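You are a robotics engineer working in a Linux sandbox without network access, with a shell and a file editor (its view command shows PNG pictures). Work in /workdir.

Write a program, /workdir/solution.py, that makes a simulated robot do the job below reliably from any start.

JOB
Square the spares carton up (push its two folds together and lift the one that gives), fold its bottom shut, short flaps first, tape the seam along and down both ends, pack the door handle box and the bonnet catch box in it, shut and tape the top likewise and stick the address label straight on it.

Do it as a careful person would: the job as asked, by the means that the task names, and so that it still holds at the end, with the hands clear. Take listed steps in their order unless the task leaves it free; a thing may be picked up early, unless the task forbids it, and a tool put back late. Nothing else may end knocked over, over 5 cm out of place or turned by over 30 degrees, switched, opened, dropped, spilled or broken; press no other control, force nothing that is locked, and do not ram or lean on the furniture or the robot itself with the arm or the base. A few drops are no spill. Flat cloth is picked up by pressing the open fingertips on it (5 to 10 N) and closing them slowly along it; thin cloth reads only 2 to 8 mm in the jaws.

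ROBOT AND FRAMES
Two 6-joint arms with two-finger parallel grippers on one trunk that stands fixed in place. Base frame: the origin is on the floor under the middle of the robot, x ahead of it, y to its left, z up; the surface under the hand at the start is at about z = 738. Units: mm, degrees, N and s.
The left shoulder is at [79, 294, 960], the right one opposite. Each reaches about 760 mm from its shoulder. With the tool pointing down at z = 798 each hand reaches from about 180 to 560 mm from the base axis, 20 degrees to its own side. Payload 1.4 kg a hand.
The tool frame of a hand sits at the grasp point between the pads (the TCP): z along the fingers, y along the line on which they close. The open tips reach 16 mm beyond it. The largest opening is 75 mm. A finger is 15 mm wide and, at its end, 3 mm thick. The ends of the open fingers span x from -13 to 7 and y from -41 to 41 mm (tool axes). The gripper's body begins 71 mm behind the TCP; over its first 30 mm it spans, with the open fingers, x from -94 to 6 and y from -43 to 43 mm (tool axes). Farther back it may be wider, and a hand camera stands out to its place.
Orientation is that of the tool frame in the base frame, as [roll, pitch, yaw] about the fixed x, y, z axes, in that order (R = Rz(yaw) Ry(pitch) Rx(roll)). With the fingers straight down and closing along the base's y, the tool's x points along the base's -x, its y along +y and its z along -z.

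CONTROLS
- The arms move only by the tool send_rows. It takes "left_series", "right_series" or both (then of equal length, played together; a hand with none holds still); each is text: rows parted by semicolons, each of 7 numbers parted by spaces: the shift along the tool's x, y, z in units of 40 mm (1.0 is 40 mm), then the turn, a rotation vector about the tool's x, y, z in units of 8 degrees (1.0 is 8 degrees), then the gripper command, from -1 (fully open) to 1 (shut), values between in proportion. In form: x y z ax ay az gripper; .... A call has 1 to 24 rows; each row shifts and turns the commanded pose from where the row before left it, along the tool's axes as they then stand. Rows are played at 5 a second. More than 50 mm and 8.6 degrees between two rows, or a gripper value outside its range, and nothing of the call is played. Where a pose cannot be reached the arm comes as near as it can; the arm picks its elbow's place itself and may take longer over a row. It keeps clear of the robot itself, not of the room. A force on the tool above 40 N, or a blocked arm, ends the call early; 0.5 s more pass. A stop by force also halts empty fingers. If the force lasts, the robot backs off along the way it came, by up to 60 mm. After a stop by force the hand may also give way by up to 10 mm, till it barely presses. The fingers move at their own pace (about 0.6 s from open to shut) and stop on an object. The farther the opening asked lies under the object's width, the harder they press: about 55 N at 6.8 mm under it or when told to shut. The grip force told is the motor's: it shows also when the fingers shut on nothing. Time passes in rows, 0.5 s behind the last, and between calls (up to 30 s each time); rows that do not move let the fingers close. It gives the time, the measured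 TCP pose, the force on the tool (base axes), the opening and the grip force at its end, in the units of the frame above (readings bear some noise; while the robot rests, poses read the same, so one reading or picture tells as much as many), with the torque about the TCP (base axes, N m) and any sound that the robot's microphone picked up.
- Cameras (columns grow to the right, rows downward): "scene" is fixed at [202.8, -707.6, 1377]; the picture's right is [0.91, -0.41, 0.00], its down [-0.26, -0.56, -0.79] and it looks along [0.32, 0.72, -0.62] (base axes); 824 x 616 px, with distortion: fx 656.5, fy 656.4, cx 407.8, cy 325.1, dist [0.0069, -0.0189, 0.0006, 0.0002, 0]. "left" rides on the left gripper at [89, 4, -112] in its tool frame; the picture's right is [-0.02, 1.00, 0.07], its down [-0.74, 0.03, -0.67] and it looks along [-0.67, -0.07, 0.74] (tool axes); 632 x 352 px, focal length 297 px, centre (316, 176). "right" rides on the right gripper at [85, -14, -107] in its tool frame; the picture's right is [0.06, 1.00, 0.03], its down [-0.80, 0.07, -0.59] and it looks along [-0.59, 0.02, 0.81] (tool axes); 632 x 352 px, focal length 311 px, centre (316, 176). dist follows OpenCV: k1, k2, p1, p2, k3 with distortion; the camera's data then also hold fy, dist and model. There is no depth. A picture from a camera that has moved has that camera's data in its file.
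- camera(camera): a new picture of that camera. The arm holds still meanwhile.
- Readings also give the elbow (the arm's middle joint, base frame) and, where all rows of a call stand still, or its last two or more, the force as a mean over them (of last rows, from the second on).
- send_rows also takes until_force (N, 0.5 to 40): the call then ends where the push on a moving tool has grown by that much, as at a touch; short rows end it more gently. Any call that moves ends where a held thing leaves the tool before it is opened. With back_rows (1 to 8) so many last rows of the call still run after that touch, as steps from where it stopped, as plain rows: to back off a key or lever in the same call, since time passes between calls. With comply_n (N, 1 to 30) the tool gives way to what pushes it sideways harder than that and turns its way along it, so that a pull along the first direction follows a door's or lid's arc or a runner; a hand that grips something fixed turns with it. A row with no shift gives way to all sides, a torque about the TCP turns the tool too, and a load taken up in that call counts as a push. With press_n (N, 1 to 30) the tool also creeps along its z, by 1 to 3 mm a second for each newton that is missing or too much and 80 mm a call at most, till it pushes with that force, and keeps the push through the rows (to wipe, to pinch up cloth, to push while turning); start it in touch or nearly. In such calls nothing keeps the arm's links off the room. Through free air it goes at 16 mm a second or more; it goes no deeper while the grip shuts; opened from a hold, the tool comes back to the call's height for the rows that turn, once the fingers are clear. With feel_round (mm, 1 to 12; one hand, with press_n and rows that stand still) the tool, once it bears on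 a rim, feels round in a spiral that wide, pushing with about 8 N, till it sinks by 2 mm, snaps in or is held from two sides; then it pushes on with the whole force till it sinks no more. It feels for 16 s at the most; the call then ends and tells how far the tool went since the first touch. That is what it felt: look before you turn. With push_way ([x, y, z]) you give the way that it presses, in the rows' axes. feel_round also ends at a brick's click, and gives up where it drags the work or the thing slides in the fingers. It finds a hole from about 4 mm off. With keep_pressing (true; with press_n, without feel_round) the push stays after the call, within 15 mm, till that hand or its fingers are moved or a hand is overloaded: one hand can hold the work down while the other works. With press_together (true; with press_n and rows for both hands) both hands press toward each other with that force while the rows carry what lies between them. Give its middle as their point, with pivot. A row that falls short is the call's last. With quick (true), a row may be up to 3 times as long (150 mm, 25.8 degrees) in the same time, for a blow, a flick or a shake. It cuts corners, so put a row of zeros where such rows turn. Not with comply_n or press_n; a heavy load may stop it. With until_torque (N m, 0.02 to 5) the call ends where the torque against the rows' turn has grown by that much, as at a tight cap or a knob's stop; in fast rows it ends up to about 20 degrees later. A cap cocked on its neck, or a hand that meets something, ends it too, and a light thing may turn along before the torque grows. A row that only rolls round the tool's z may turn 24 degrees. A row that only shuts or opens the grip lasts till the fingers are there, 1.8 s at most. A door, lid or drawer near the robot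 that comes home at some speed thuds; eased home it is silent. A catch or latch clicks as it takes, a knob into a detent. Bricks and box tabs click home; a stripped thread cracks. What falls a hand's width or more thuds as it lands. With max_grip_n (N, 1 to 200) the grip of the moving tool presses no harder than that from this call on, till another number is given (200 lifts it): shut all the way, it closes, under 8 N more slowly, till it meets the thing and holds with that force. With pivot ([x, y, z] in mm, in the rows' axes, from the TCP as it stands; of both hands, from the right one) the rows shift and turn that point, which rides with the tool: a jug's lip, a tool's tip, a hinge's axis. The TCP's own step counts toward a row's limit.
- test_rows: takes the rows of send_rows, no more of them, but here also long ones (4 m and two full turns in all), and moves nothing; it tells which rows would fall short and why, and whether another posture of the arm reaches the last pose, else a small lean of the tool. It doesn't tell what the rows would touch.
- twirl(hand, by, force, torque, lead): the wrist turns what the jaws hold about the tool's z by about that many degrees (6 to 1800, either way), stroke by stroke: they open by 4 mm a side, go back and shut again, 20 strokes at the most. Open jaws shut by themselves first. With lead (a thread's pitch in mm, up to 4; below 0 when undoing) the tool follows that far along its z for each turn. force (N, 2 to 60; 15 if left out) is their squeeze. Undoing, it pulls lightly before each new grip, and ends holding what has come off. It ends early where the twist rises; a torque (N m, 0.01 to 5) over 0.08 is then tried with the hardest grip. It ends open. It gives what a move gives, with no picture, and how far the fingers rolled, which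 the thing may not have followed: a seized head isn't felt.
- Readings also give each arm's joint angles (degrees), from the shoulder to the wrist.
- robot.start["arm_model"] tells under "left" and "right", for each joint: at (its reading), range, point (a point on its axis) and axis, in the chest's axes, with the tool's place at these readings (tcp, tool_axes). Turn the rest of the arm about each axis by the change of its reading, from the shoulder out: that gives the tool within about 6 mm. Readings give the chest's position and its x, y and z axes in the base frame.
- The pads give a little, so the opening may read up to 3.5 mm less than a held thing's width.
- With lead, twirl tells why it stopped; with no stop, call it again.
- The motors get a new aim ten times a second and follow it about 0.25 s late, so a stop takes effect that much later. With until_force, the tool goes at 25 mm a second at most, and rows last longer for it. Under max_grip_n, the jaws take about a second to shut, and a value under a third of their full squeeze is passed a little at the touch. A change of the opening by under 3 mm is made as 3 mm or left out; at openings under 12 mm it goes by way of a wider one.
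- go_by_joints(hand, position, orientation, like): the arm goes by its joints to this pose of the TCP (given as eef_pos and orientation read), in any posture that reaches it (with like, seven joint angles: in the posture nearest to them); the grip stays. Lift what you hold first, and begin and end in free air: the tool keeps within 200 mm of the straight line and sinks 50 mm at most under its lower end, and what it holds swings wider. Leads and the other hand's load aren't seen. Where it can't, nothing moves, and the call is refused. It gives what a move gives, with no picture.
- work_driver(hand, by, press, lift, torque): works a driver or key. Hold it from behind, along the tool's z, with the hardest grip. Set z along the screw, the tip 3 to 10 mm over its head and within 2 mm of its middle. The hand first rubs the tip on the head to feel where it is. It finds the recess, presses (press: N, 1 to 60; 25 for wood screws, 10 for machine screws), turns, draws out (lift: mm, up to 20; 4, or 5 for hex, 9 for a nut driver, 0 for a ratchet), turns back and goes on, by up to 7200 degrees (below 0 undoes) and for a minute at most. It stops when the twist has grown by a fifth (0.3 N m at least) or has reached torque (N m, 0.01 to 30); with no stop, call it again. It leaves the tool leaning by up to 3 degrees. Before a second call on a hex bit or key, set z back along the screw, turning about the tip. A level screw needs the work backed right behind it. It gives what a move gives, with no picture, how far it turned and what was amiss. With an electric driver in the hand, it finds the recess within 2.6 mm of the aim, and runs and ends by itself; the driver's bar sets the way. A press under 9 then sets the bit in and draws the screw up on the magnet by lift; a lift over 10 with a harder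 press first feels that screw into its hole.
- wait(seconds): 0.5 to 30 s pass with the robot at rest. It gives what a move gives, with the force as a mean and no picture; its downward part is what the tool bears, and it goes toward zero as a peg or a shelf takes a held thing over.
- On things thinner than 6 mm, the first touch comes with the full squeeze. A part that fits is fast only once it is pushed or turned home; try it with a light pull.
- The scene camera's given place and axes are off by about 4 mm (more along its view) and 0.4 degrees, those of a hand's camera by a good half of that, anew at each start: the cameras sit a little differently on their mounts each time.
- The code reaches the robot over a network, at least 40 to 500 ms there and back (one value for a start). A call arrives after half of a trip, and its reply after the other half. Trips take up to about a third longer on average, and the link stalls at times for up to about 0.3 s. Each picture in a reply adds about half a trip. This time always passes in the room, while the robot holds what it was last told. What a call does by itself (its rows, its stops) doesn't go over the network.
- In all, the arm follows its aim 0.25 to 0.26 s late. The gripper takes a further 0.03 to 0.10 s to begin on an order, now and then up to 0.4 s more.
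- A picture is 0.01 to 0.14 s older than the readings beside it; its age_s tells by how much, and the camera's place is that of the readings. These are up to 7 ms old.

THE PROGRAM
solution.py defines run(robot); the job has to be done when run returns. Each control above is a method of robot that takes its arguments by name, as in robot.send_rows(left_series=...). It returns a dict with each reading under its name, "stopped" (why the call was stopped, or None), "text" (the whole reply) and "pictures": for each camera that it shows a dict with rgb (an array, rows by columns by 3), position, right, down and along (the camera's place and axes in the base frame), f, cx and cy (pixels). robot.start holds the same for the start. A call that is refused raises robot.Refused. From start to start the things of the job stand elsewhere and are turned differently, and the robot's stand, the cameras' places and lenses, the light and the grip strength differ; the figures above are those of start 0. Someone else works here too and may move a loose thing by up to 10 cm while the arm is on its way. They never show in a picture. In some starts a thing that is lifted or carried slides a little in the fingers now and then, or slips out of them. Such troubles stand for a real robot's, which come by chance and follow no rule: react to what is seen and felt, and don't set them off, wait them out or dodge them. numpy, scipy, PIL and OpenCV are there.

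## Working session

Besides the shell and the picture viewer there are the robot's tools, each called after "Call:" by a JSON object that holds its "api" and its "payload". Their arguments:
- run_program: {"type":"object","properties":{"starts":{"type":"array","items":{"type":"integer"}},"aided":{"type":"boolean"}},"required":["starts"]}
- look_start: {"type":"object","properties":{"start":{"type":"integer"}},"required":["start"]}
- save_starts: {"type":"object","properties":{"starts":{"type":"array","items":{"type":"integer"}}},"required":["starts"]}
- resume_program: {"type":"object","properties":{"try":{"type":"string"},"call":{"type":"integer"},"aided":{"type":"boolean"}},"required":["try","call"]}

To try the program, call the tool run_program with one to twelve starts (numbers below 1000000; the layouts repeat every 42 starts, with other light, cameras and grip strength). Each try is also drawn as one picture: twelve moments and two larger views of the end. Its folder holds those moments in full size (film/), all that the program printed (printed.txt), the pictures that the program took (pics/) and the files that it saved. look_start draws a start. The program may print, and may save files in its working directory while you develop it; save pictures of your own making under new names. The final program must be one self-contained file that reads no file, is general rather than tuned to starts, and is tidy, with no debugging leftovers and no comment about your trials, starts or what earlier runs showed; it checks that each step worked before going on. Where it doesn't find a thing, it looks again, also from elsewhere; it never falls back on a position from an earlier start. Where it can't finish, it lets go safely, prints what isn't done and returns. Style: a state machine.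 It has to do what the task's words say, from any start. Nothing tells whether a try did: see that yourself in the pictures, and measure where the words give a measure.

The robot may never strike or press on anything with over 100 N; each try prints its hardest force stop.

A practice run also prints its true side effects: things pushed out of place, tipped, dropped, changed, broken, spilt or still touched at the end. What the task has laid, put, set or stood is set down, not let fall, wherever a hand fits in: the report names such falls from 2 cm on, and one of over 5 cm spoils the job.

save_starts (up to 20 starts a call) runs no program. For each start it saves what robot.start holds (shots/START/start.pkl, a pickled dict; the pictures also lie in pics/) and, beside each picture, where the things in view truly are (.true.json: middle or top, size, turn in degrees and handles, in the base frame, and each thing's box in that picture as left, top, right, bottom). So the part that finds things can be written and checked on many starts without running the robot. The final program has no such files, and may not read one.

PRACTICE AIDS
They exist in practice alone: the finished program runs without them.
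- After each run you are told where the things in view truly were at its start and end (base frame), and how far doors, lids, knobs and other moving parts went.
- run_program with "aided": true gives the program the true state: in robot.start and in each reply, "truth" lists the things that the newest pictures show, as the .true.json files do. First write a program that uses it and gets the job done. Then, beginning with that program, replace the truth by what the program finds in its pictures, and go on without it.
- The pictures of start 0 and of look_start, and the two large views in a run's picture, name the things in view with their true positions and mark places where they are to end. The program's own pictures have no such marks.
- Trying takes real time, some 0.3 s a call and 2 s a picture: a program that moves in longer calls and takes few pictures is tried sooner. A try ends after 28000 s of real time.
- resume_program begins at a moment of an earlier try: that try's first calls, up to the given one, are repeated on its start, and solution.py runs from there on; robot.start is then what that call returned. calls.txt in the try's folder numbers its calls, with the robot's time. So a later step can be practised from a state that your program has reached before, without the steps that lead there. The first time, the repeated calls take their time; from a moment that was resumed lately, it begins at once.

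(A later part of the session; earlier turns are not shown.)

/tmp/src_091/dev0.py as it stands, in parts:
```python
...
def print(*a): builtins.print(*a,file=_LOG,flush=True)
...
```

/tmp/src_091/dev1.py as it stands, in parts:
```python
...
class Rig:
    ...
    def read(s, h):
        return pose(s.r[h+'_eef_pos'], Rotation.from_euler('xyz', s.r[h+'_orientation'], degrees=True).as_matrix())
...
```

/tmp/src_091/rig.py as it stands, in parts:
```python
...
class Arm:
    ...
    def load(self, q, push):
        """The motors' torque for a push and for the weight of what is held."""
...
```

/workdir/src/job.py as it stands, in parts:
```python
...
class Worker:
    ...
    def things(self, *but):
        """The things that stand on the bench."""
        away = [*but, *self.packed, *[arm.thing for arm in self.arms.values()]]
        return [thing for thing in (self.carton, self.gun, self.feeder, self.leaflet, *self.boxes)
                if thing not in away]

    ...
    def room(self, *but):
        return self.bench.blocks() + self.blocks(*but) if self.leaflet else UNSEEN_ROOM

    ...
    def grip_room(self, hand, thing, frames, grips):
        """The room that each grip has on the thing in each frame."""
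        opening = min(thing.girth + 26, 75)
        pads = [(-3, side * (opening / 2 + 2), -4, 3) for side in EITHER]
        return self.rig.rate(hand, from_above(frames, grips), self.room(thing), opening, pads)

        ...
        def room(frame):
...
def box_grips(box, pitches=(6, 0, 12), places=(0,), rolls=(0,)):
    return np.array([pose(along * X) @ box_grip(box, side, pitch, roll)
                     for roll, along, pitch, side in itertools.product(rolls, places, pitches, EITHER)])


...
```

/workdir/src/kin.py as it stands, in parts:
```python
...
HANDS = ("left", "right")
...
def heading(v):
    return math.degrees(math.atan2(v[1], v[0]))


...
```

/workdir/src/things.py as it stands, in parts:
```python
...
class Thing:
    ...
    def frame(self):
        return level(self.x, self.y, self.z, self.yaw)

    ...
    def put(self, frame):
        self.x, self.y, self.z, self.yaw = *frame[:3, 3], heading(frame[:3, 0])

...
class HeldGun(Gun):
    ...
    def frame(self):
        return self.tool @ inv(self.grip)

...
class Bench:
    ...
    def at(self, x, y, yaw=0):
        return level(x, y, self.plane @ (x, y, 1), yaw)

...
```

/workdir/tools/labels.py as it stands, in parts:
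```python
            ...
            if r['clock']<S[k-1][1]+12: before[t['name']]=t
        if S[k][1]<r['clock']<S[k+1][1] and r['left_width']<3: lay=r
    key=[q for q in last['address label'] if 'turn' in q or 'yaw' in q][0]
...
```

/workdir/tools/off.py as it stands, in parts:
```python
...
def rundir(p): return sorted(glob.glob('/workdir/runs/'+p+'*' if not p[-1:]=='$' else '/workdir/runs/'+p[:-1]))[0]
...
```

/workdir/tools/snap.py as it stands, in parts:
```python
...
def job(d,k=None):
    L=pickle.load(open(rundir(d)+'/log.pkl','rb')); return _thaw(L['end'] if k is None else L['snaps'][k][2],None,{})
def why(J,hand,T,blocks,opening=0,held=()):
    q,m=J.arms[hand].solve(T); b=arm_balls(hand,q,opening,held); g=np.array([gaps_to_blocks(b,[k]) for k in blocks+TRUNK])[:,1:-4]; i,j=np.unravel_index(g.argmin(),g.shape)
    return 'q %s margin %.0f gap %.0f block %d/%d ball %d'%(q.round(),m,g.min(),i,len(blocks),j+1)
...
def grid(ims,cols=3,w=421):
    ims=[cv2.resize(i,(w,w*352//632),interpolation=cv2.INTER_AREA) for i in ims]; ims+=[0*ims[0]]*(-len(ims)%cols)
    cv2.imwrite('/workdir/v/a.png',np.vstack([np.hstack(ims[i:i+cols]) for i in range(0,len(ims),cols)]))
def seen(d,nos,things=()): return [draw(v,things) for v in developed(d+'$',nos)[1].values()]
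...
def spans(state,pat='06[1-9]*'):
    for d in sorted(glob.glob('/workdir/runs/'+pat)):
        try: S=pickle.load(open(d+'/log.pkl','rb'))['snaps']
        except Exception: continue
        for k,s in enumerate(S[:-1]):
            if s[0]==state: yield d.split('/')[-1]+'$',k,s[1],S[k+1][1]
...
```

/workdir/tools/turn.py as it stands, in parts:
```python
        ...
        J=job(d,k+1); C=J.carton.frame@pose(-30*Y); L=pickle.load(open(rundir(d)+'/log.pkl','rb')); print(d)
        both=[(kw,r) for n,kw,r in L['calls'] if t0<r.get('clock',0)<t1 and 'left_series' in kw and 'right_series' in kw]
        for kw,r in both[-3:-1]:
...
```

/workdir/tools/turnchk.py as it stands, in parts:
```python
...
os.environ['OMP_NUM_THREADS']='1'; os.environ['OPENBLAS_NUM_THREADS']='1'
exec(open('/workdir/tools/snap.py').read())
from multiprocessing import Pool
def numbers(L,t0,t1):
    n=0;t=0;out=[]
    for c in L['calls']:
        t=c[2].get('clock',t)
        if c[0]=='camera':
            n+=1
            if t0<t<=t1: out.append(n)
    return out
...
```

```bash
cd /workdir && grep -n "^1[3-8] " -A3 runs/092_start339/out.txt | cut -c1-100 | grep -v "^--" | tail -22; sed -n 199,312p src/job.py; sed -n 453,467p src/job.py
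```

```text
53:13 check_turn t994 cpu111
54-  see carton #96 (429 -61 -62) err [-39 -25 -24] -0.1 skew 88/88 rblf 9/90 6/90 9/90 0/90 0.91
55-  see carton #96 (469 -39 -62) err [ 1 -3 -1] -0.4 skew 92/88 rblf 0/90 0/90 0/90 0/90 0.95
56:14 stand_up t1017 cpu122
57-  see carton #99 (371 -75 -82) err [ 4 -2  2] 0.3 skew 91/92 rblf 0/0 0/-4 3/1 0/1 0.93
58-  see carton #99 (417 -69 -83) err [50  3 26] -0.4 skew 90/92 rblf 0/0 0/-4 0/1 0/1 0.93
59:15 pack t1060 cpu128
60-  see door h #100 (272 262 99) err [ 1 -3  0] 0.3  0.40
61-  see door h #101 (269 261 98) err [-1 -3  0] -0.6  0.40
62:16 check_pack t1109 cpu129
63-  see carton #104 (367 -74 -83) err [-1 -3  2] -0.8 skew 93/92 rblf 0/0 -3/-4 0/-1 90/1 0.68
64-  see door h #104 (406 -72 -83) err [-3 -1 10] 0.5  0.41
65:17 pack t1132 cpu139
66-  see bonnet #105 (190 247 89) err [ 0 -6  0] -0.8  0.36
67:18 arrange t1137 cpu140
68-  see carton #108 (377 -230 -76) err [-4 -3  2] 0.1 skew 92/92 rblf 3/0 -6/-4 0/-1 6/1 0.70
69-  see bonnet #109 (190 249 90) err [ 0 -3  0] -0.7  0.36
70-  see bonnet #110 (189 263 95) err [ 0 -3  0] -0.1  0.34
    def pick(self, hand, thing, grip, views, squeeze=None):
        """Takes a thing that the views have just shown, after a last look from above it. Where
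        that look fails in the hand's own shadow, the views have to show the same place twice."""
        rig, seen_at = self.rig, thing.frame
        self.begin({hand: [shifted(seen_at @ grip, 65 * Z)]}, **{hand: min(thing.girth + 26, 75)})
        rig.settle(hand)
        last, now, doubted, thing.doubted = self.eyes.look(hand), copy.copy(thing), thing.doubted, None
        now.fit(last)
        if now.likeness(last) > now.sure and effort(seen_at, now.frame) < 30:
            self.find_in(views + last, thing)
        elif doubted is None or effort(doubted, seen_at) > 15:
            thing.doubted = seen_at
            raise Trouble(f"the {thing.name} is no longer where it was")
        rig.go(10, **{hand: thing.frame @ grip})
        rig.settle(hand)
        for _ in range(2):
            rig.jaws(squeeze or thing.squeeze, **{hand: 0})
        self.arms[hand].take(thing, grip)
        if self.arms[hand].holds:
            rig.go(8, **{hand: shifted(thing.frame @ grip, 60 * Z)})
        if not self.arms[hand].holds:
            raise Trouble(f"the {thing.name} is not in the jaws as it should be")

    def put_down(self, hand, goal):
        rig, arm = self.rig, self.arms[hand]
        thing, at = arm.thing, goal @ arm.grip
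        if apart(arm.aim, at)[0] > 30:
            self.travel(hand, shifted(clear_of(at), -5 * Z))
        rig.go(10, **{hand: shifted(at, 15 * Z)})
        rig.settle(hand)
        arm.point = apply(inv(arm.grip), thing.balance)
        rig.go(5, **{hand: (at, -Z * thing.weight)})
        thing.put(goal)
        thing.fallen = False
        arm.take(None)
        arm.push = NO_PUSH
        rig.jaws(**{hand: min(thing.girth + 20, 75)})
        with suppress(NoRoom):
            rig.go(12, **{hand: clear_of(at)})

    def grip_room(self, hand, thing, frames, grips):
        """The room that each grip has on the thing in each frame."""
        opening = min(thing.girth + 26, 75)
        pads = [(-3, side * (opening / 2 + 2), -4, 3) for side in EITHER]
        return self.rig.rate(hand, from_above(frames, grips), self.room(thing), opening, pads)

    def carry(self, thing, hands, grips, goals, views, least=-3):
        """Carries a thing to the first of the goals that a hand can take it to, by a grip
        that has more than the least room."""
        choices = []
        for hand in hands if len(goals) else ():
            here = self.grip_room(hand, thing, thing.frame, grips)
            usable = grips[here > min(6, max(here.max() - 1, least))]
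            if len(usable):
                rooms = np.minimum(self.grip_room(hand, thing, np.array(goals), usable), 10)
                for first in np.flatnonzero(rooms.max(1) > 2)[:1]:
                    best = rooms[first].argmax()
                    choices.append((first, hand, usable[best], np.array(goals)[rooms[:, best] > 2]))
        if choices:
            _, hand, grip, goals = min(choices)
            self.pick(hand, thing, grip, views)
            for goal in goals[::1 + len(goals) // 4]:
                with suppress(NoRoom):
                    return self.put_down(hand, goal)
            raise Trouble(f"the {thing.name} could not be set down")
        raise NoRoom(f"no hand can carry the {thing.name} to a free place")

    def drag(self, thing, tracks, **presses):
        """Draws a thing by fingertips that press on it, each along its track."""
        ways = self.plan_both(lambda hand, *option: dragging_way(hand, tracks[hand], presses[hand], *option),
                              DRAGGING, dragging_cost, thing, tracks)
        self.begin(ways)
        self.along(ways, 1, -2)
        self.rig.steer({hand: way[-3] for hand, way in ways.items()}, NO_PUSH)
        self.along(ways, -2, None)

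    def draw_nearer(self, thing, grips, hands=HANDS):
        """Hooks a fingertip over a thing's far edge, and draws it a short way toward where it can be gripped."""
        span = vec(*range(-240, 241, 20))
        goals = self.bench.places(thing.x + span, thing.y + span, [thing.yaw])
        goals = goals[(room_for(thing.outline(), goals, self.bench.beyond()) > 10) & (effort(thing.frame, goals) > 30)]
        gripped = np.max([self.grip_room(hand, thing, goals, grips).max(1) for hand in hands], 0) > 14
        first = nearer_hand(thing)
        for goal in sorted(goals[gripped], key=lambda goal: np.abs(apply(inv(goal), thing.middle)) @ (2, 1, 0)):
            gaps = room_for(thing.outline(), np.linspace(thing.frame, goal, 12), self.blocks(thing))
            toward = unit(goal[:3, 3] - thing.frame[:3, 3])
            hooks = thing.hooks(-toward @ thing.frame[:3, :3]) if gaps.min() >= min(8, gaps[0] - 2) else ()
            hooks = [hook for hook in hooks if room_for(hook[0][None], thing.frame, self.blocks(thing)) > 12]
            for (hook, press), hand in itertools.product(hooks, (first, other_hand(first))):
                with suppress(NoRoom):
                    self.drag(thing, {hand: [apply(thing.frame, hook) + far * toward for far in (0, 55)]},
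                              **{hand: press})
                    return thing.put(shifted(thing.frame, 40 * toward))
        raise NoRoom(f"the {thing.name} is out of reach")

    def park(self, box, zones, packer):
        """Puts a box outside some zones, if it can be where the hand that is to pack it can take it."""
        with_fingers = patch(-box.size / 2 - 20 * Y, box.size / 2 + 20 * Y)
        grips = box_grips(box, (0, 8, 15, 22, 30, 45), (0, 18, -18), (0, 12, -12))
        goals = self.bench.places(range(200, 720, 20), range(-200, 420, 20), range(0, 360, 20))
        goals = goals[room_for(box.outline(), goals, zones + self.bench.beyond()) > 8]
        goals = goals[room_for(with_fingers, goals, self.blocks(box)) > 8]
        handy = self.grip_room(packer, box, goals, box_grips(box)).max(1) > 12
        for _ in range(7):
            views = self.locate(box, [nearer_hand(box)])
            places = goals[np.argsort(effort(box.frame, goals) - 1000 * handy)]
            with suppress(NoRoom):
                return self.carry(box, HANDS, grips, places, views, 5)
            try:
                self.draw_nearer(box, grips)
            except NoRoom:
                return self.carry(box, HANDS, grips, places, views, -1)
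        raise Trouble(f"the {box.name} could not be moved")

def box_grips(box, pitches=(6, 0, 12), places=(0,), rolls=(0,)):
    return np.array([pose(along * X) @ box_grip(box, side, pitch, roll)
                     for roll, along, pitch, side in itertools.product(rolls, places, pitches, EITHER)])


# ---------------------------------------------------------------- the job

STEPS = ("square the carton", "fold the bottom", "tape the bottom", "pack the door handle box",
         "pack the bonnet catch box", "fold the top", "tape the top", "stick the label on straight",
         "put the tape gun back")
MENDING = ("recover", "fetch_gun")
GO_BACK = {"stand_up": "fold_short", "tape": "check_tape", "check_tape": "take_gun", "check_pack": "pack",
           "arrange": "pack", "sweep": "check_pack", "peel": "make_way", "label": "check_label",
           "check_label": "make_way"}
```

```bash
cd /workdir && grep -n "def hooks" -A12 src/things.py | head -50; grep -n "^TRUNK" -A6 src/*.py | head -12; grep -n "^BASE\|^LIMITS\|^RANGE" src/kin.py; grep -n "def box_grip" -A6 src/ways.py; grep -n "def reaching" -A8 src/*.py; sed -n 55,67p src/job.py; python3 - <<'EOF'
exec(open('/workdir/tools/snap.py').read())
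d='092_start339'
J=job(d,19); box=J.waiting[0]
print([(t.name,round(t.x),round(t.y),round(t.yaw)) for t in J.things()], J.bench.frame[:3,3], heading(J.bench.frame[:3,0]), box.size)
grid(seen(d,[105,108,109,110,113,114],[box]),3)
grips = box_grips(box, (0, 8, 15, 22, 30, 45), (0, 18, -18), (0, 12, -12))
for x,y,yaw in ((190,249,90),(189,263,95),(187,284,105)):
    box.put(J.bench.at(x,y,yaw))
    for h in HANDS:
        r=J.grip_room(h,box,box.frame,grips); i=r.argmax(); print(x,y,h,r.max().round(1),why(J,h,box.frame@grips[i],J.room(box),min(box.girth+26,75)))
EOF
```

```text
188:    def hooks(self, away):
189-        """Where a fingertip can draw it from about the side given, and how hard it presses."""
190-        face = np.sign(away) * np.eye(3)[np.abs(away).argmax()]
191-        return [(face * (self.size / 2 + 20) + Z * self.size[2], 2.5)]
192-
193-    def parts(self):
194-        body = slab((-.5, -.5, 0), (.5, .5, 1)) * self.size, "some " + self.colour
195-        band = slab((-.48, -.42, 1), (.48, -.02, 1)) * self.size, "any"
196-        return [body] if self.lie else [body, band]
197-
198-    def search(self, views, reach, others=()):
199-        def merit(frame):
200-            self.put(frame)
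--
285:    def hooks(self, away):
286-        """Behind the handle's end, the roll, the boss of its hub, or the roller."""
287-        hub, (handle, roller) = vec(26, 7, 55), apply(self.rolled, [(-130, -17, 29), (132, -50, 29)])
288-        return [(handle + (0, 32 * np.sign(away[1]), 13), 2.5)] * bool(abs(away[1]) > 0.6) + [
289-            (hub + 74 * away, 3.5), (hub + 24 * away, 7), (roller + 32 * away + 25 * Z, 3.5)]
290-
291-    def parts(self, roll="some card"):
292-        parts = [(slab((-153, -27, 18), (-33, -7, 42)), "bluish"), (drum(26, 7, 54, 5, 53), roll)]
293-        if self.lie % 180:
294-            parts.append((np.vstack([drum(132, -50, 12, 5, 53), drum(60, 45, 3, 5, 53)]), roll))
295-        else:
296-            face = 29 + 25 * cos(self.lie)
297-            parts += [(drum(26, 7, 38, face, face), "any"), (drum(26, 7, 36, face, face), "bluish")]
src/eyes.py:10:TRUNK_OUTLINES = [np.mgrid[-110:170:8j, -440:440:23j, 825:865:2j].reshape(3, -1).T,
src/eyes.py-11-                  np.mgrid[-100:10:2j, -50:50:2j, 865:1700:20j].reshape(3, -1).T]
src/eyes.py-12-# Colours that are told by others: by which, with what sign, and within what bounds.
src/eyes.py-13-SHADES = {"pale": ("dark", -1, -100, 100), "any": ("dark", 0, 0, 0),
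src/eyes.py-14-          "no card": ("card", -1, -100, 100), "no warm": ("warm", -1, -100, 0),
src/eyes.py-15-          **{"some " + name: (name, 1, -25, 100) for name in ("red", "blue", "warm", "card")}}
src/eyes.py-16-
--
src/rig.py:8:TRUNK = [block(np.eye(4), (-200, -438, 0), (168, 438, 860)),
src/rig.py-9-         block(np.eye(4), (-100, -50, 0), (10, 50, 2000))]
src/rig.py-10-
src/rig.py-11-
120:BASE = {"left": vec(60, 300, 960), "right": vec(60, -300, 960)}
188:def box_grip(box, side, pitch, roll):
189-    """A hand that holds a box across its width, near its top, in the box's frame."""
190-    return pose(Z * (box.size[2] - 7), rot(X, roll) @ rot(Z, 90 - 90 * side) @ rot(Y, -pitch) @ TOOL_DOWN)
191-
192-
193-def in_carton(carton, box, end, x, y, z, pitch, lean):
194-    """A hand that holds a box at a height over the carton's floor, its camera toward one end."""
src/ways.py:20:def reaching(hand, point, pitch, roll):
src/ways.py-21-    """A hand over a point, its fingers pitched away from its shoulder."""
src/ways.py-22-    return rot(Z, heading(point - BASE[hand])) @ rot(Y, -pitch) @ TOOL_DOWN @ rot(Z, roll)
src/ways.py-23-
src/ways.py-24-
src/ways.py-25-def dragging_way(hand, points, press, pitch, roll):
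src/ways.py-26-    """Presses the fingertips on the first point, draws them along the others and lifts them."""
src/ways.py-27-    def at(point, up=0, push=NO_PUSH):
src/ways.py-28-        return tip_at(point + Z * up, reaching(hand, points[0], pitch, roll)), press * push
def nearer_hand(thing):
    return min(HANDS, key=lambda hand: np.linalg.norm(BASE[hand] - thing.middle))


def clear_of(at):
    """Where a hand comes from and goes back to: over a grip, or behind it if one finger is below the other."""
    return np.where(np.abs(at[..., 2:3, 1:2]) > 0.6, at @ pose(-65 * Z), pose(65 * Z) @ at)


def from_above(frames, grips):
    """For each frame and grip, the poses over the grip and at it."""
    at = frames[..., None, :, :] @ grips
    return np.stack([clear_of(at), at], -3)
[('carton', 377, -230, -76), ('tape gun', 377, -539, 41), ('address label', 504, 170, -84), ('leaflet', 694, -19, -87), ('bonnet catch box', 189, 263, 95)] [101.4 381.8 729.9] 1.0 [95.1 58.1 42.5]
190 249 left -5.0 q [ -29.    3.  160.   28.   19. -121.] margin -5 gap -32 block 22/22 ball 25
190 249 right -8.5 q [ 76.  76.  32.  58.   4. -13.] margin 4 gap -33 block 22/22 ball 25
189 263 left -5.6 q [ -25.   16.  148.   41.   20. -122.] margin -6 gap -23 block 22/22 ball 27
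189 263 right -8.5 q [ 80.  76.  33.  53.  -7. -18.] margin 4 gap -46 block 22/22 ball 21
187 284 left -5.5 q [ 39.   4. 173.  15. -45. 124.] margin -6 gap -69 block 1/22 ball 10
187 284 right -8.5 q [ 80.  79.  27.  49.  -1. -28.] margin 0 gap -53 block 22/22 ball 23
```

View /workdir/v/a.png

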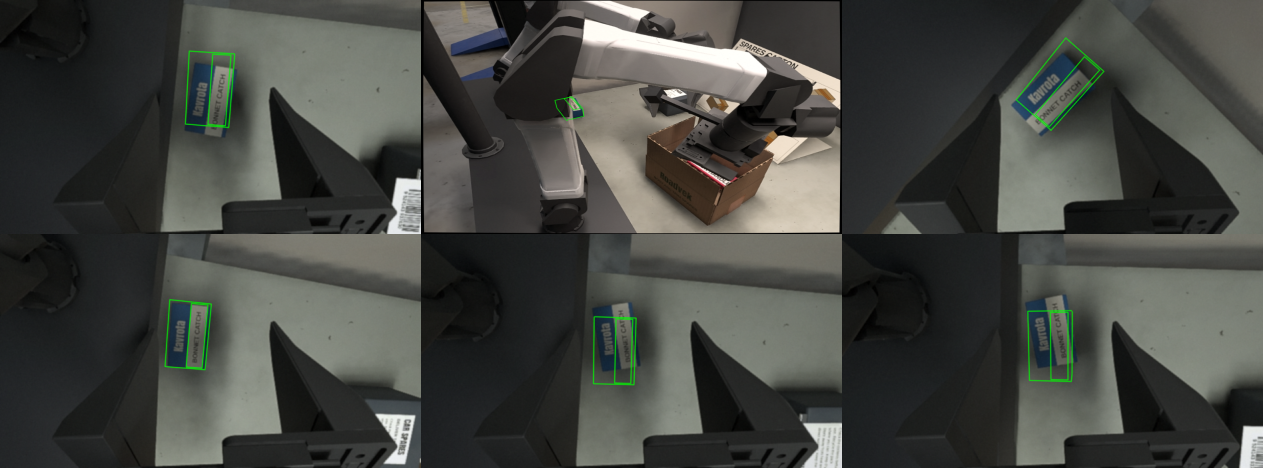

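```bash
cd /workdir; sed -n 963,1045p src/job.py; grep -n "def peeling_way" -A14 src/ways.py; grep -n " peel t" -B4 -A12 runs/092_start337/out.txt | head -30 | cut -c1-120
```

```text
    def label_way(self, side, pitch, slant):
        return (peeling_way(self.feeder, label_grip(side, pitch, slant))
                + labelling_way(self.carton.top, side, slant))

    def label_room(self):
        return self.room(self.feeder) + Thing.blocks(self.feeder)

    def make_way(self):
        """Slides the carton to where it lets the left hand come at the label nearly level."""
        def merit(frame):
            with self.carton_at(frame):
                return self.best_room("left", self.label_way, (EITHER, (14, 22), PEELING[2]),
                                      self.label_room())

        self.locate(self.feeder, ["left"])
        frames = self.free_stands((380, 410, 440), range(-230, -100, 40), (-75, -58, -41))
        self.slide(first_good([self.carton.frame, *frames], merit, 7))
        return "peel"

    def peel(self):
        """Peels the label off the feeder."""
        rig, arm = self.rig, self.arms["left"]
        self.rest("right")
        self.locate(self.feeder, ["left"])
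        rig.jaws(left=0)
        empty = arm.width
        self.label_hold = rig.choose("left", self.label_way, PEELING, self.label_room(), ample=7,
                                     cost=lambda side, pitch, slant: pitch + abs(slant) / 3)
        way = self.label_way(*self.label_hold)
        self.begin({"left": way}, left=32)
        rig.go(8, left=way[1])
        rig.settle("left")
        rig.follow(4, left=way[2:4])
        rig.jaws(left=0)
        rig.follow(6, left=way[4:8])
        if arm.width < empty + 0.1:
            raise Trouble("the label is not in the jaws")
        arm.held, self.feeder.loaded = [(0, 0, 16, 5), (0, 0, 60, 45), (0, 0, 100, 45)], False
        return "label"

    def label(self):
        """Lays the label along the seam and presses it on."""
        carton, rig, arm = self.carton, self.rig, self.arms["left"]
        way = self.label_way(*self.label_hold)
        self.travel("left", way[8])
        arm.held = arm.held[:1]
        rig.settle("left")
        rig.follow(5, left=way[9:11])
        for along in (40, 0, -45):
            dab = {"right": self.plan("right", partial(pressing_way, carton.top, (along, 35), 8),
                                      PRESSING, [carton], other=arm.balls(), ample=20)}
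            self.begin(dab)
            self.along(dab, 1, None)
            if along > 0:
                rig.jaws(left=10)
                arm.take(None)
                rig.go(5, left=way[11])
                self.rest("left")
            rig.follow(12, right=dab["right"][::-1])
        return "check_label"

    def check_label(self):
        """Looks whether the label lies straight on its flap."""
        label = Label()
        self.rest("right")
        views = self.locate(self.carton)
        label.put(self.carton.top @ pose(36 * Y))
        aim = label.frame
        label.fit(views)
        if label.likeness(views) < 0.4 or apart(aim, label.frame)[0] > 35:
            raise Trouble("the label is not on the carton")
        if apart(aim, label.frame)[1] < 10:
            self.done.add("stick the label on straight")
        return "clear"

    def clear(self):
        """Puts the gun back as it was found and takes the hands away."""
        views = self.locate(self.gun, ["right"])
        if effort(self.gun_place, self.gun.frame) > 40:
            places = [blend(self.gun_place, self.gun.frame, part) for part in (0, 0.1, 0.2)]
            self.carry(self.gun, ["right"], GUN_GRIPS, places, views)
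            return "clear"
        self.done.add("put the tape gun back")
307:def peeling_way(feeder, grip):
308-    """The tips pass over and under the label's free end; shut, they draw it back and up."""
309-    at = feeder.frame @ pose(feeder.label_end) @ grip
310-    back, raised = -unit(at[:3, 2] * (1, 1, 0)), -TIP[2] * at[2, 2] * Z
311-    return ([shifted(at, out * back + part * raised) for out, part in ((36, 2), (28, 1), (2, 1), (0, .5))]
312-            + [shifted(at, up * Z - out * feeder.frame[:3, 1])
313-               for out, up in ((10, 8), (30, 18), (50, 40), (70, 90))])
314-
315-
316-PEELING = (EITHER, (14, 18, 22, 28, 34), range(-30, 31, 10))
317-
318-
319-def labelling_way(top, side, slant):
320-    """The hanging label is lowered on to the far long flap, and the hand is drawn off its end."""
321-    at = top @ level(-56, 36, 0, -90) @ label_grip(side, 22, 0.98 * slant + 0.8)
115-  tape #147 [14. 13. 12. 12. 31.] top min 42 nan 0 [26. 25. 23. 19. 17.]
116-28 make_way t1869 cpu298
117-  see addres #148 (596 40 -76) err [ 2 -4  0] -0.5  0.59
118-  see carton #151 (441 -189 -41) err [-2 -1  2] -1.0 skew 93/92 rblf 114/90 105/90 114/90 105/90 0.93
119:29 peel t1909 cpu304
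120-  see addres #152 (596 41 -76) err [ 1 -3  0] -0.6  0.58
121-peel: the label is not in the jaws
122-30 recover t1940 cpu306
123-  see carton #155 (442 -189 -40) err [-1 -1  2] -0.2 skew 92/92 rblf 108/90 108/90 108/90 105/90 0.85
124-  see carton #155 (456 -161 -29) err [13 27 26] 11.1 skew 92/92 rblf 0/90 0/90 0/90 0/90 0.50
125-31 make_way t1961 cpu311
126-  see addres #156 (596 41 -76) err [ 1 -3  0] -0.6  0.13 NOT FOUND
127-  see addres #158 (596 41 -76) err [ 1 -3  0] -0.6  0.20 NOT FOUND
128-  see addres #160 (596 41 -76) err [ 1 -3  0] -0.6  0.18 NOT FOUND
129-  see addres #165 (596 41 -76) err [ 1 -3  0] -0.6  0.14 NOT FOUND
130-make_way: the address label was not found
131-32 recover t1995 cpu313
--
150-  see carton #194 (442 -189 -41) err [-1 -2  2] -1.1 skew 94/92 rblf 105/90 105/90 105/90 105/90 0.92
151-  see carton #194 (457 -178 -39) err [14  9 26] 1.2 skew 85/92 rblf 0/90 0/90 0/90 0/90 0.37
152-37 make_way t2106 cpu334
153-  see addres #195 (713 -107 71) err [ 118 -151    1] -33.3  0.39
154:38 peel t2112 cpu336
155-  see addres #196 (713 -107 71) err [ 118 -151    1] -33.3  0.19 NOT FOUND
156-  see addres #198 (713 -107 71) err [ 118 -151    1] -33.3  0.12 NOT FOUND
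157-  see addres #200 (713 -107 71) err [ 118 -151    1] -33.3  0.14 NOT FOUND
158-  see addres #204 (713 -107 71) err [ 118 -151    1] -33.3  0.19 NOT FOUND
159-peel: the address label was not found
160-39 recover t2140 cpu338
161-  see carton #207 (441 -188 -41) err [-2 -1  2] -0.9 skew 93/92 rblf 105/90 105/90 108/90 105/90 0.91
```

```bash
cd /workdir && python3 - <<'EOF'
exec(open('/workdir/tools/snap.py').read())
d='092_start337'
L=pickle.load(open(rundir(d)+'/log.pkl','rb'))
for n,kw,r in L['calls']:
    if 1909<r.get('clock',0)<1950: print(r['clock'],n[:5],kw.get('left_series','').count(';')+1,r['left_width'],r['left_grasp_force'],r.get('heard') or '',[np.round(t.get('centre',t.get('center'))) for t in r.get('truth') or [] if t['name']=='address label'])
rows=[]
for dd,k,t0,t1 in spans('peel','0[89]*'):
    L=pickle.load(open(rundir(dd)+'/log.pkl','rb'))
    w=[r['left_width'] for n,kw,r in L['calls'] if t0<r.get('clock',0)<=t1 and r['left_width']<5]
    if len(w)>2: rows.append('%s:%s'%(dd[9:-1],w[-3:]))
print(' '.join(rows))
EOF
grep -n "class Feeder" -A36 src/things.py; grep -n "class Label" -A12 src/things.py; sed -n 427,451p src/job.py
```

```text
1909.4 wait 1 74.4 0.1  [array([583.,  36., 813.])]
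1914.9 send_ 1 74.4 0.1  [array([583.,  36., 813.])]
1917.0 send_ 7 74.4 0.1  [array([583.,  36., 813.])]
1918.1 wait 1 74.4 0.2  [array([583.,  36., 813.])]
1919.6 send_ 1 0.0 42.7  [array([583.,  36., 813.])]
1920.6 send_ 1 32.0 0.0  [array([583.,  36., 813.])]
1921.5 send_ 1 32.0 0.0  [array([583.,  36., 813.])]
1927.4 send_ 24 32.0 0.0  [array([583.,  36., 813.])]
1929.0 send_ 4 32.0 0.1  [array([583.,  36., 813.])]
1930.0 send_ 2 32.0 0.1  [array([583.,  36., 813.])]
1930.8 send_ 1 32.0 0.0  [array([583.,  36., 813.])]
1933.0 send_ 8 32.0 0.0  [array([583.,  36., 813.])]
1934.0 send_ 1 0.0 56.6  [array([584.,  36., 819.])]
1938.8 send_ 21 0.0 55.4  [array([513.,  22., 878.])]
1939.9 wait 1 0.0 55.9  [array([513.,  22., 878.])]
1940.8 send_ 1 0.0 55.6  [array([513.,  22., 878.])]
1941.6 send_ 1 0.0 56.3  [array([513.,  22., 877.])]
1943.8 send_ 8 0.0 55.9  [array([513.,  22., 945.])]
1944.7 go_by 1 0.0 56.1  [array([513.,  22., 944.])]
1947.4 send_ 10 0.0 56.1  [array([ 414., -127.,  940.])]
1948.6 send_ 1 74.4 0.0  [array([ 363., -105.,  926.])]
1949.7 wait 1 74.4 0.2  [array([ 358., -103.,  927.])]
127:[0.2, 0.2, 0.2] 137:[0.4, 0.4, 0.4] 138:[0.2, 0.2, 0.2] 139:[0.2, 0.2, 0.2] 142:[0.2, 0.2, 0.2] 147:[0.1, 0.1, 0.1] 158:[0.3, 0.3, 0.3] 160:[0.1, 0.1, 0.1] 164:[0.3, 0.3, 0.3] 166:[0.3, 0.3, 0.3] 168:[0.4, 0.4, 0.4] 174:[0.3, 0.3, 0.3] 183:[0.2, 0.2, 0.2] 189:[0.4, 0.4, 0.4] 190:[0.3, 0.3, 0.3] 192:[0.3, 0.3, 0.3] 194:[0.3, 0.3, 0.3] 204:[0.3, 0.3, 0.3] 206:[0.2, 0.2, 0.2] 211:[0.4, 0.4, 0.4] 213:[0.2, 0.2, 0.2] 215:[0.3, 0.3, 0.3] 222:[0.3, 0.3, 0.3] 224:[0.2, 0.2, 0.2] 231:[0.3, 0.3, 0.3] 233:[0.4, 0.4, 0.4] 239:[0.4, 0.4, 0.4] 243:[0.3, 0.3, 0.3] 246:[0.2, 0.2, 0.2] 252:[0.3, 0.3, 0.3] 254:[0.2, 0.2, 0.2] 256:[0.3, 0.3, 0.3] 258:[0.4, 0.4, 0.4] 260:[0.3, 0.3, 0.3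] 261:[0.3, 0.3, 0.3] 263:[0.3, 0.3, 0.3] 265:[0.4, 0.4, 0.4] 267:[0.4, 0.4, 0.4] 268:[0.2, 0.2, 0.2] 269:[0.2, 0.2, 0.2] 270:[0.1, 0.1, 0.1] 330:[0.4, 0.4, 0.4] 331:[0.3, 0.3, 0.3] 332:[0.3, 0.3, 0.3] 333:[0.2, 0.2, 0.2] 334:[0.2, 0.2, 0.2] 335:[0.3, 0.3, 0.3] 337:[0.0, 0.0, 0.0] 341:[0.2, 0.2, 0.2] 343:[0.2, 0.2, 0.2] 346:[0.2, 0.2, 0.2] 348:[0.3, 0.3, 0.3]
208:class Feeder(Thing):
209-    """The feeder with the label, whose free end points along -y."""
210-
211-    name, size, sure = "address label", (120, 118, 75), 0.35
212-    label_end, loaded = vec(0, -83, 75), True
213-
214-    def blocks(self):
215-        return super().blocks() + [block(self.frame, (-38, -83, 0), (38, 0, 75))] * self.loaded
216-
217-    def parts(self):
218-        return [(slab((-59, -51, 0), (59, 58, 73)), "dark"),
219-                (slab((-38, -83, 75), (38, 31, 75)), "pale")]
220-
221-
222-class Label(Thing):
223-    """The address label where it lies on the carton."""
224-
225-    name = "label"
226-
227-    def parts(self):
228-        return [(slab((-65, -42, 0), (65, 42, 0)), "card"), (slab((-57, -38, 0), (57, 38, 0)), "no card")]
229-
230-
231-class Leaflet(Thing):
232-    """A printed board that leans back; it is found from the places of spots on it."""
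233-
234-    name, size = "leaflet", (420, 193, 265)
235-    board = pose((0, -96, 0), rot(X, 60))
236-
237-    def __init__(self, spots, bench):
238-        super().__init__()
239-        heights = spots[:, 2] - np.c_[spots[:, :2], np.ones(len(spots))] @ bench.plane
240-        raised = (heights > 25) & (heights < 280) & (gaps_to_blocks((spots, 15), bench.beyond()) > 0)
241-        spots, heights, most = spots[raised], heights[raised], 0
242-        for yaw in range(-180, 0):
243-            along, depth, _ = (spots @ rot(Z, yaw)).T
244-            depth = depth - heights * cos(60) / sin(60) + 96
222:class Label(Thing):
223-    """The address label where it lies on the carton."""
224-
225-    name = "label"
226-
227-    def parts(self):
228-        return [(slab((-65, -42, 0), (65, 42, 0)), "card"), (slab((-57, -38, 0), (57, 38, 0)), "no card")]
229-
230-
231-class Leaflet(Thing):
232-    """A printed board that leans back; it is found from the places of spots on it."""
233-
234-    name, size = "leaflet", (420, 193, 265)
    def back_off(self):
        """Eases all pushes, draws the hands clear and sets down what they still hold."""
        rig = self.rig
        for hand, arm in reversed(self.arms.items()):
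            if arm.thing and not arm.holds:
                below = arm.place @ inv(arm.grip)
                arm.thing.put(self.bench.at(*below[:2, 3], heading(below[:3, 0])))
                arm.thing.fallen = True
                arm.take(None)
            with suppress(Trouble):
                rig.swing(hand, [arm.read_joints + arm.offsets])
                if not arm.thing and arm.width > arm.opening + 1:
                    rig.jaws(**{hand: min(arm.width + 15, 75)})
        for hand, arm in self.arms.items():
            ways = np.array([[shifted(arm.aim, 70 * unit(up * Z - back * arm.aim[:3, 2]))]
                             for up, back in ((0, 1), (1, 1), (1, 0))])
            room = rig.rate(hand, ways, self.room(), arm.width, arm.held,
                            self.arms[other_hand(hand)].balls())
            with suppress(Trouble):
                rig.go(10, **{hand: ways[room.argmax(), 0]})
                rig.realign(hand)
        for hand, arm in self.arms.items():
            if arm.thing:
                self.put_down(hand, arm.thing.frame)
```

```bash
cd /workdir && grep -n "def holds" -B1 -A6 src/rig.py; grep -n "def take" -A8 src/rig.py; grep -n "def shows" -A9 src/eyes.py; sed -n 730,759p src/job.py; python3 - <<'EOF'
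exec(open('/workdir/tools/snap.py').read())
L=pickle.load(open(rundir('092_start335')+'/log.pkl','rb')); last=99; G=None
for n,kw,r in L['calls']:
    for t in r.get('truth') or []:
        if 'gun' in t['name']: G=t
    w=r.get('right_width',last)
    if n=='send_rows' and r['right_grasp_force']>20 and last>w+3 and 3<w: print(r['clock'],w,np.round(G.get('centre',G.get('center'))),G.get('turn'),end=' | ')
    last=w
EOF
echo; grep -n "does not go down" -B6 -A7 runs/092_start348/out.txt | cut -c1-110 | head -16; grep -n "no room" -B6 runs/092_start330/out.txt | cut -c1-100|head -8; grep -A9 "no room" runs/092_start330/out.txt | tail -7| cut -c1-100
```

```text
77-    @property
78:    def holds(self):
79-        return bool(self.thing) and abs(self.width + 1 - self.thing.girth) < 9
80-
81-    @property
82-    def lag(self):
83-        """From where the point that pushes is, to where it should be."""
84-        return apply(self.aim, self.point) - apply(self.place, self.point)
57:    def take(self, thing, grip=None):
58-        """Notes what the hand holds, by which grip, and from which point it then pushes."""
59-        self.thing, self.grip, self.held, self.point = thing, grip, (), TIP
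60-        if thing:
61-            balls = thing.balls()
62-            self.held = np.c_[apply(inv(grip), balls[:, :3]), balls[:, 3]]
63-            self.point = apply(inv(grip), thing.point)
64-
65-    @property
--
100:    def takes(self, postures, poses):
101-        """Whether the arm takes just these postures for their poses, with room to spare."""
102-        q, margin = self.solve(poses)
103-        return (np.abs(q - postures).max(-1) < 1) & (margin > 6)
104-
105-    def load(self, q, push):
106-        """The motors' torque for a push and for the weight of what is held."""
107-        tool = link_frames(self.hand, q)[-1]
108-        torque = jacobian(self.hand, q, apply(tool, self.point))[:, :3] @ push
101:    def shows(self, colour, window=np.s_[:]):
102-        """How well the pixels that nothing covers go with a colour, from -100 to 100."""
103-        name, sign, least, most = SHADES.get(colour, (colour, 1, -100, 100))
104-        return np.clip(sign * self.amounts[name][window], least, most) * self.free[window]
105-
106-    @cached_property
107-    def slopes(self):
108-        """How fast the logarithm of the brightness changes across and down the picture."""
109-        return np.dstack(np.gradient(np.log(self.tints()[0] + 10))[::-1]) * self.free[..., None]
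110-
    def take_gun(self):
        """Places the carton for taping and takes the gun up, which may have to be turned first."""
        gun = self.gun
        self.slide(self.stand_for("tape"))
        if min(self.carton.back, self.carton.front) < 33:
            return "fold_long"
        views = self.locate(gun, ["right"])
        if self.room_at_gun(gun.frame[None], TAKING_UP).max() > 4:
            self.pick("right", gun, TAPING_GRIP, views)
            return "tape"
        self.move_gun(self.gun_places(TAKING_UP), views)
        return "take_gun"

    def fetch_gun(self):
        """Lays the gun, which has fallen, on its plate again and clear of the work."""
        gun = self.gun
        if gun.lie % 180:
            self.move_gun([place @ leaning_over(gun) for place in self.gun_places(
                from_above(leaning_over(gun), gun_grips(gun)))], self.locate(gun, ["right"]))
            gun.put(self.bench.at(gun.x, gun.y, gun.yaw))
        elif gun.lie:
            self.flip_gun(self.locate(gun, ["right"]))
        else:
            self.move_gun(self.gun_places(TAKING_UP), self.locate(gun, ["right"]))
            if not gun.fallen:
                return "recover"
        gun.fallen = True
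        self.locate_fallen(gun)
        return "fetch_gun"

740.0 33.5 [  99. -537.  761.] None | 743.1 22.0 [  93. -544.  774.] None | 822.3 32.5 [ 100. -541.  762.] None | 825.9 29.1 [ 100. -545.  766.] None | 898.8 32.9 [ 101. -545.  762.] None | 976.8 32.5 [ 100. -547.  762.] None | 1056.1 32.5 [ 100. -548.  762.] None | 1136.9 33.2 [ 101. -547.  762.] None | 1215.8 33.8 [ 101. -547.  760.] None | 1295.3 33.5 [ 101. -547.  761.] None | 1374.5 33.8 [ 100. -547.  760.] None | 1454.1 32.5 [ 100. -547.  763.] None | 1533.8 33.2 [ 101. -547.  762.] None | 1614.0 32.5 [ 100. -547.  762.] None | 1617.2 26.7 [ 101. -555.  770.] None | 1692.0 29.4 [ 107. -561.  762.] None | 1695.3 21.7 [ 110. -556.  813.] None | 1759.2 21.7 [ 196. -564.  760.] None | 2009.9 21.7 [ 590. -211.  760.] None | 2085.1 21.7 [ 253. -530.  760.] None | 2903.2 21.7 [ 255. -529.  760.] None | 3190.0 22.0 [ 263. -538.  772.] None | 
81-  see bonnet #118 (509 79 97) err [ 1 -4 -1] -0.9  0.36
82-22 arrange t1338 cpu159
83-  see carton #121 (382 -69 -75) err [2 1 2] -1.6 skew 93/92 rblf 0/-0 3/1 0/0 0/0 0.76
84-23 pack t1385 cpu170
85-  see bonnet #122 (509 78 97) err [ 1 -4 -1] -1.1  0.37
86-  see bonnet #123 (510 78 98) err [ 3 -5 -1] -0.8  0.43
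87:pack: the bonnet catch box does not go down into the carton
88-24 recover t1422 cpu172
89-  see carton #126 (382 -67 -75) err [2 4 2] -2.0 skew 93/92 rblf 0/-0 3/1 3/0 0/0 0.77
90-  see carton #126 (423 -60 -75) err [43 11 26] -1.7 skew 88/92 rblf 0/-0 0/1 0/0 0/0 0.68
91-25 pack t1464 cpu184
92-  see bonnet #127 (508 79 98) err [ 1 -3 -1] -1.7  0.36
93-  see bonnet #128 (509 78 98) err [ 2 -4 -1] -1.6  0.42
94:pack: the bonnet catch box does not go down into the carton
95-26 recover t1498 cpu185
96-  see carton #131 (382 -67 -74) err [2 3 2] -1.4 skew 93/92 rblf 0/-0 3/1 0/0 0/0 0.78
136-  tape #158 [12. 11. 16. 18. 19.] top min 41 nan 0 [23. 19. 19. 17. 16.]
137-30 make_way t2194 cpu314
138-  see addres #159 (692 -72 -70) err [ 0 -1  0] -0.2  0.57
139-  see carton #162 (378 -231 -41) err [-2  3  2] -1.1 skew 93/92 rblf 111/90 90/90 6/90 93/90 0.9
140-31 peel t2250 cpu321
141-  see addres #163 (691 -74 -71) err [-1 -3  0] -0.4  0.57
142:peel: the left hand has no room for that
--
  see carton #174 (442 -101 -60) err [ 1 10 25] -0.9 skew 98/92 rblf 0/90 0/90 0/90 0/90 0.54
36 make_way t2381 cpu340
  see addres #175 (693 -72 -70) err [ 0 -1  0] -0.3  0.55
  see carton #178 (380 -230 -58) err [-2  3  2] -0.7 skew 92/92 rblf 114/90 114/90 114/90 114/90 0.8
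37 peel t2435 cpu351
  see addres #179 (692 -71 -70) err [ 0 -1  0] 0.3  0.56
38 label t2474 cpu352
```

```bash
cd /workdir && grep -n "not in the jaws" -B4 runs/092_start335/out.txt | cut -c1-110 | head -17; grep -n "class Gun" -A34 src/things.py | head -40; grep -n "TAPING_GRIP =\|GUN_GRIPS =\|TAKING_UP =" -A1 src/ways.py; grep -n "def gun_grip" -A12 src/ways.py; sed -n 378,399p src/job.py; python3 - <<'EOF'
exec(open('/workdir/tools/turnchk.py').read().split('def one')[0])
d='092_start335'; L=pickle.load(open(rundir(d)+'/log.pkl','rb'))
nos=numbers(L,725,741)[-2:]+numbers(L,810,823)[-1:]; print(nos)
k=[i for i,s in enumerate(L['snaps']) if s[1]>741][0]
grid(seen(d,nos,[job(d,k).gun]),3,520)
EOF
```

```text
26-  see tape g #76 (117 -513 -43) err [ 3 -2  0] 0.9  0.64
27-10 take_gun t711 cpu85
28-  see tape g #77 (90 -542 -50) err [ 1 -2  0] 1.3  0.59
29-  see tape g #78 (89 -541 -51) err [ 0 -1  0] 0.4  0.70
30:take_gun: the tape gun is not in the jaws as it should be
--
45-  see carton #86 (445 -72 -44) err [ 31  27 -49] -0.4 skew 86/88 rblf 0/89 0/53 0/89 0/53 0.62
46-12 fetch_gun t797 cpu106
47-  see tape g #87 (90 -546 -49) err [ 1 -2  0] 1.5  0.69
48-  see tape g #88 (94 -549 -49) err [ 5 -5  0] 1.6  0.75
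49:fetch_gun: the tape gun is not in the jaws as it should be
--
64-  see carton #96 (445 -72 -44) err [ 31  27 -49] -0.3 skew 87/88 rblf 0/89 0/53 0/89 0/53 0.63
65-14 fetch_gun t874 cpu127
66-  see tape g #97 (91 -550 -51) err [ 1 -2  0] 0.8  0.69
67-  see tape g #98 (94 -553 -51) err [ 5 -5  0] 0.6  0.75
68:fetch_gun: the tape gun is not in the jaws as it should be
262:class Gun(Thing):
263-    """The tape gun on its plate: x runs along the handle to the nose, the roll lies toward y."""
264-
265-    name, size = "tape gun", (307, 125, 58)
266-    weight, balance, point = 4.5, vec(10, 0, 29), vec(129, -50, 29)
267-    stand_off = 30
268-    lies = {0: (0, 29), 180: (3.5, 28), 90: (7, 56), -90: (22, 55)}     # its slope, and the hub's height
269-
270-    @property
271-    def sure(self):
272-        return 0.12 if self.lie == 180 else 0.25
273-
274-    @property
275-    def girth(self):
276-        """It is held by its handle, but by its roll when it stands on edge."""
277-        return 51 if self.lie % 180 else 22
278-
279-    @property
280-    def rolled(self):
281-        """From the gun on its plate to the gun as it lies."""
282-        slope, height = self.lies[self.lie]
283-        return pose((26, 7, height), rot(Y, -slope) @ rot(X, self.lie)) @ pose((-26, -7, -29))
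284-
285-    def hooks(self, away):
286-        """Behind the handle's end, the roll, the boss of its hub, or the roller."""
287-        hub, (handle, roller) = vec(26, 7, 55), apply(self.rolled, [(-130, -17, 29), (132, -50, 29)])
288-        return [(handle + (0, 32 * np.sign(away[1]), 13), 2.5)] * bool(abs(away[1]) > 0.6) + [
289-            (hub + 74 * away, 3.5), (hub + 24 * away, 7), (roller + 32 * away + 25 * Z, 3.5)]
290-
291-    def parts(self, roll="some card"):
292-        parts = [(slab((-153, -27, 18), (-33, -7, 42)), "bluish"), (drum(26, 7, 54, 5, 53), roll)]
293-        if self.lie % 180:
294-            parts.append((np.vstack([drum(132, -50, 12, 5, 53), drum(60, 45, 3, 5, 53)]), roll))
295-        else:
296-            face = 29 + 25 * cos(self.lie)
225:TAPING_GRIP = gun_grip(-1, 24)
226:GUN_GRIPS = np.array([gun_grip(side, pitch, roll) for roll in (0, 10, -10, 18, -18, 26, -26)
227-                      for pitch in (24, 12, 3, 36, 48, -12, -24) for side in EITHER if pitch > 0 or side < 0])
228:TAKING_UP = np.array([[pose(65 * Z) @ TAPING_GRIP, TAPING_GRIP]])
229-ON_BACK = pose((0, 48, -4))                 # where the handle is when the gun lies plate up
220:def gun_grip(side, pitch, roll=0, along=-64):
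221-    """A hand on the gun's handle, in the gun's frame; with side -1 its camera faces the nose."""
222-    return pose((along, -17, 26), rot(X, roll) @ rot(Y, -pitch) @ TOOL_DOWN @ rot(Z, 90 - 90 * side))
223-
224-
225-TAPING_GRIP = gun_grip(-1, 24)
226-GUN_GRIPS = np.array([gun_grip(side, pitch, roll) for roll in (0, 10, -10, 18, -18, 26, -26)
227-                      for pitch in (24, 12, 3, 36, 48, -12, -24) for side in EITHER if pitch > 0 or side < 0])
228-TAKING_UP = np.array([[pose(65 * Z) @ TAPING_GRIP, TAPING_GRIP]])
229-ON_BACK = pose((0, 48, -4))                 # where the handle is when the gun lies plate up
230-
231-
232:def gun_grips(gun):
233-    """The grips on the gun as it lies; on edge, its nose may stand up in the hand's way."""
234-    if gun.lie % 180 == 0:
235-        return ON_BACK @ GUN_GRIPS if gun.lie else GUN_GRIPS
236-    return np.array([pose((26, 7, 55), gun_grip(side, pitch)[:3, :3]) @ pose(-36 * Z, rot(X, roll))
237-                     for roll in (0, 14, -14) for pitch in (15, 30, 0, 45, -12, -25, -40) for side in (-1, 1)
238-                     if gun.lie > 0 or pitch > 5 + 20 * side])
239-
240-
241-def leaning_over(gun):
242-    """From where a gun is to lie, to its frame on edge, leant so far that it settles on its plate."""
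243-    side = sin(gun.lie)
244-    return pose((7 - 55 * side) * Y, rot(X, -58 * side)) @ pose(-(7 + 29 * side) * Y)
    def gun_places(self, ways, zones=()):
        """Places for the gun, clear of the work and of some zones, where the right hand has room
        for one of some ways that are given in the gun's frame. The nearest come first."""
        zones = [*zones, *[block(frame, (-200, -170, 0), (200, 135, 100)) for frame in self.stands.values()]]
        goals = self.bench.places(range(180, 520, 20), range(-800, -340, 20), range(-45, 100, 5))
        goals = goals[room_for(patch((-100, -50), (130, 50)), goals, self.bench.beyond()) > 0]
        goals = goals[room_for(self.gun.outline(), goals, zones + self.blocks(self.gun)) > 12]
        goals = goals[self.room_at_gun(goals, ways).max(1) > 14]
        return sorted(goals, key=partial(effort, self.gun.frame))[:100]

    def room_at_gun(self, frames, ways):
        return np.stack([self.rig.rate("right", frames[..., None, :, :] @ way, self.room(self.gun), 48)
                         for way in ways], -1)

    def move_gun(self, places, views):
        """Carries the gun to one of some places, or else draws it to where that may be done."""
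        gun, grips = self.gun, gun_grips(self.gun)
        try:
            self.carry(gun, ["right"], grips, places, views)
        except NoRoom:
            self.draw_nearer(gun, grips[:12], ["right"])

[78, 88]
```

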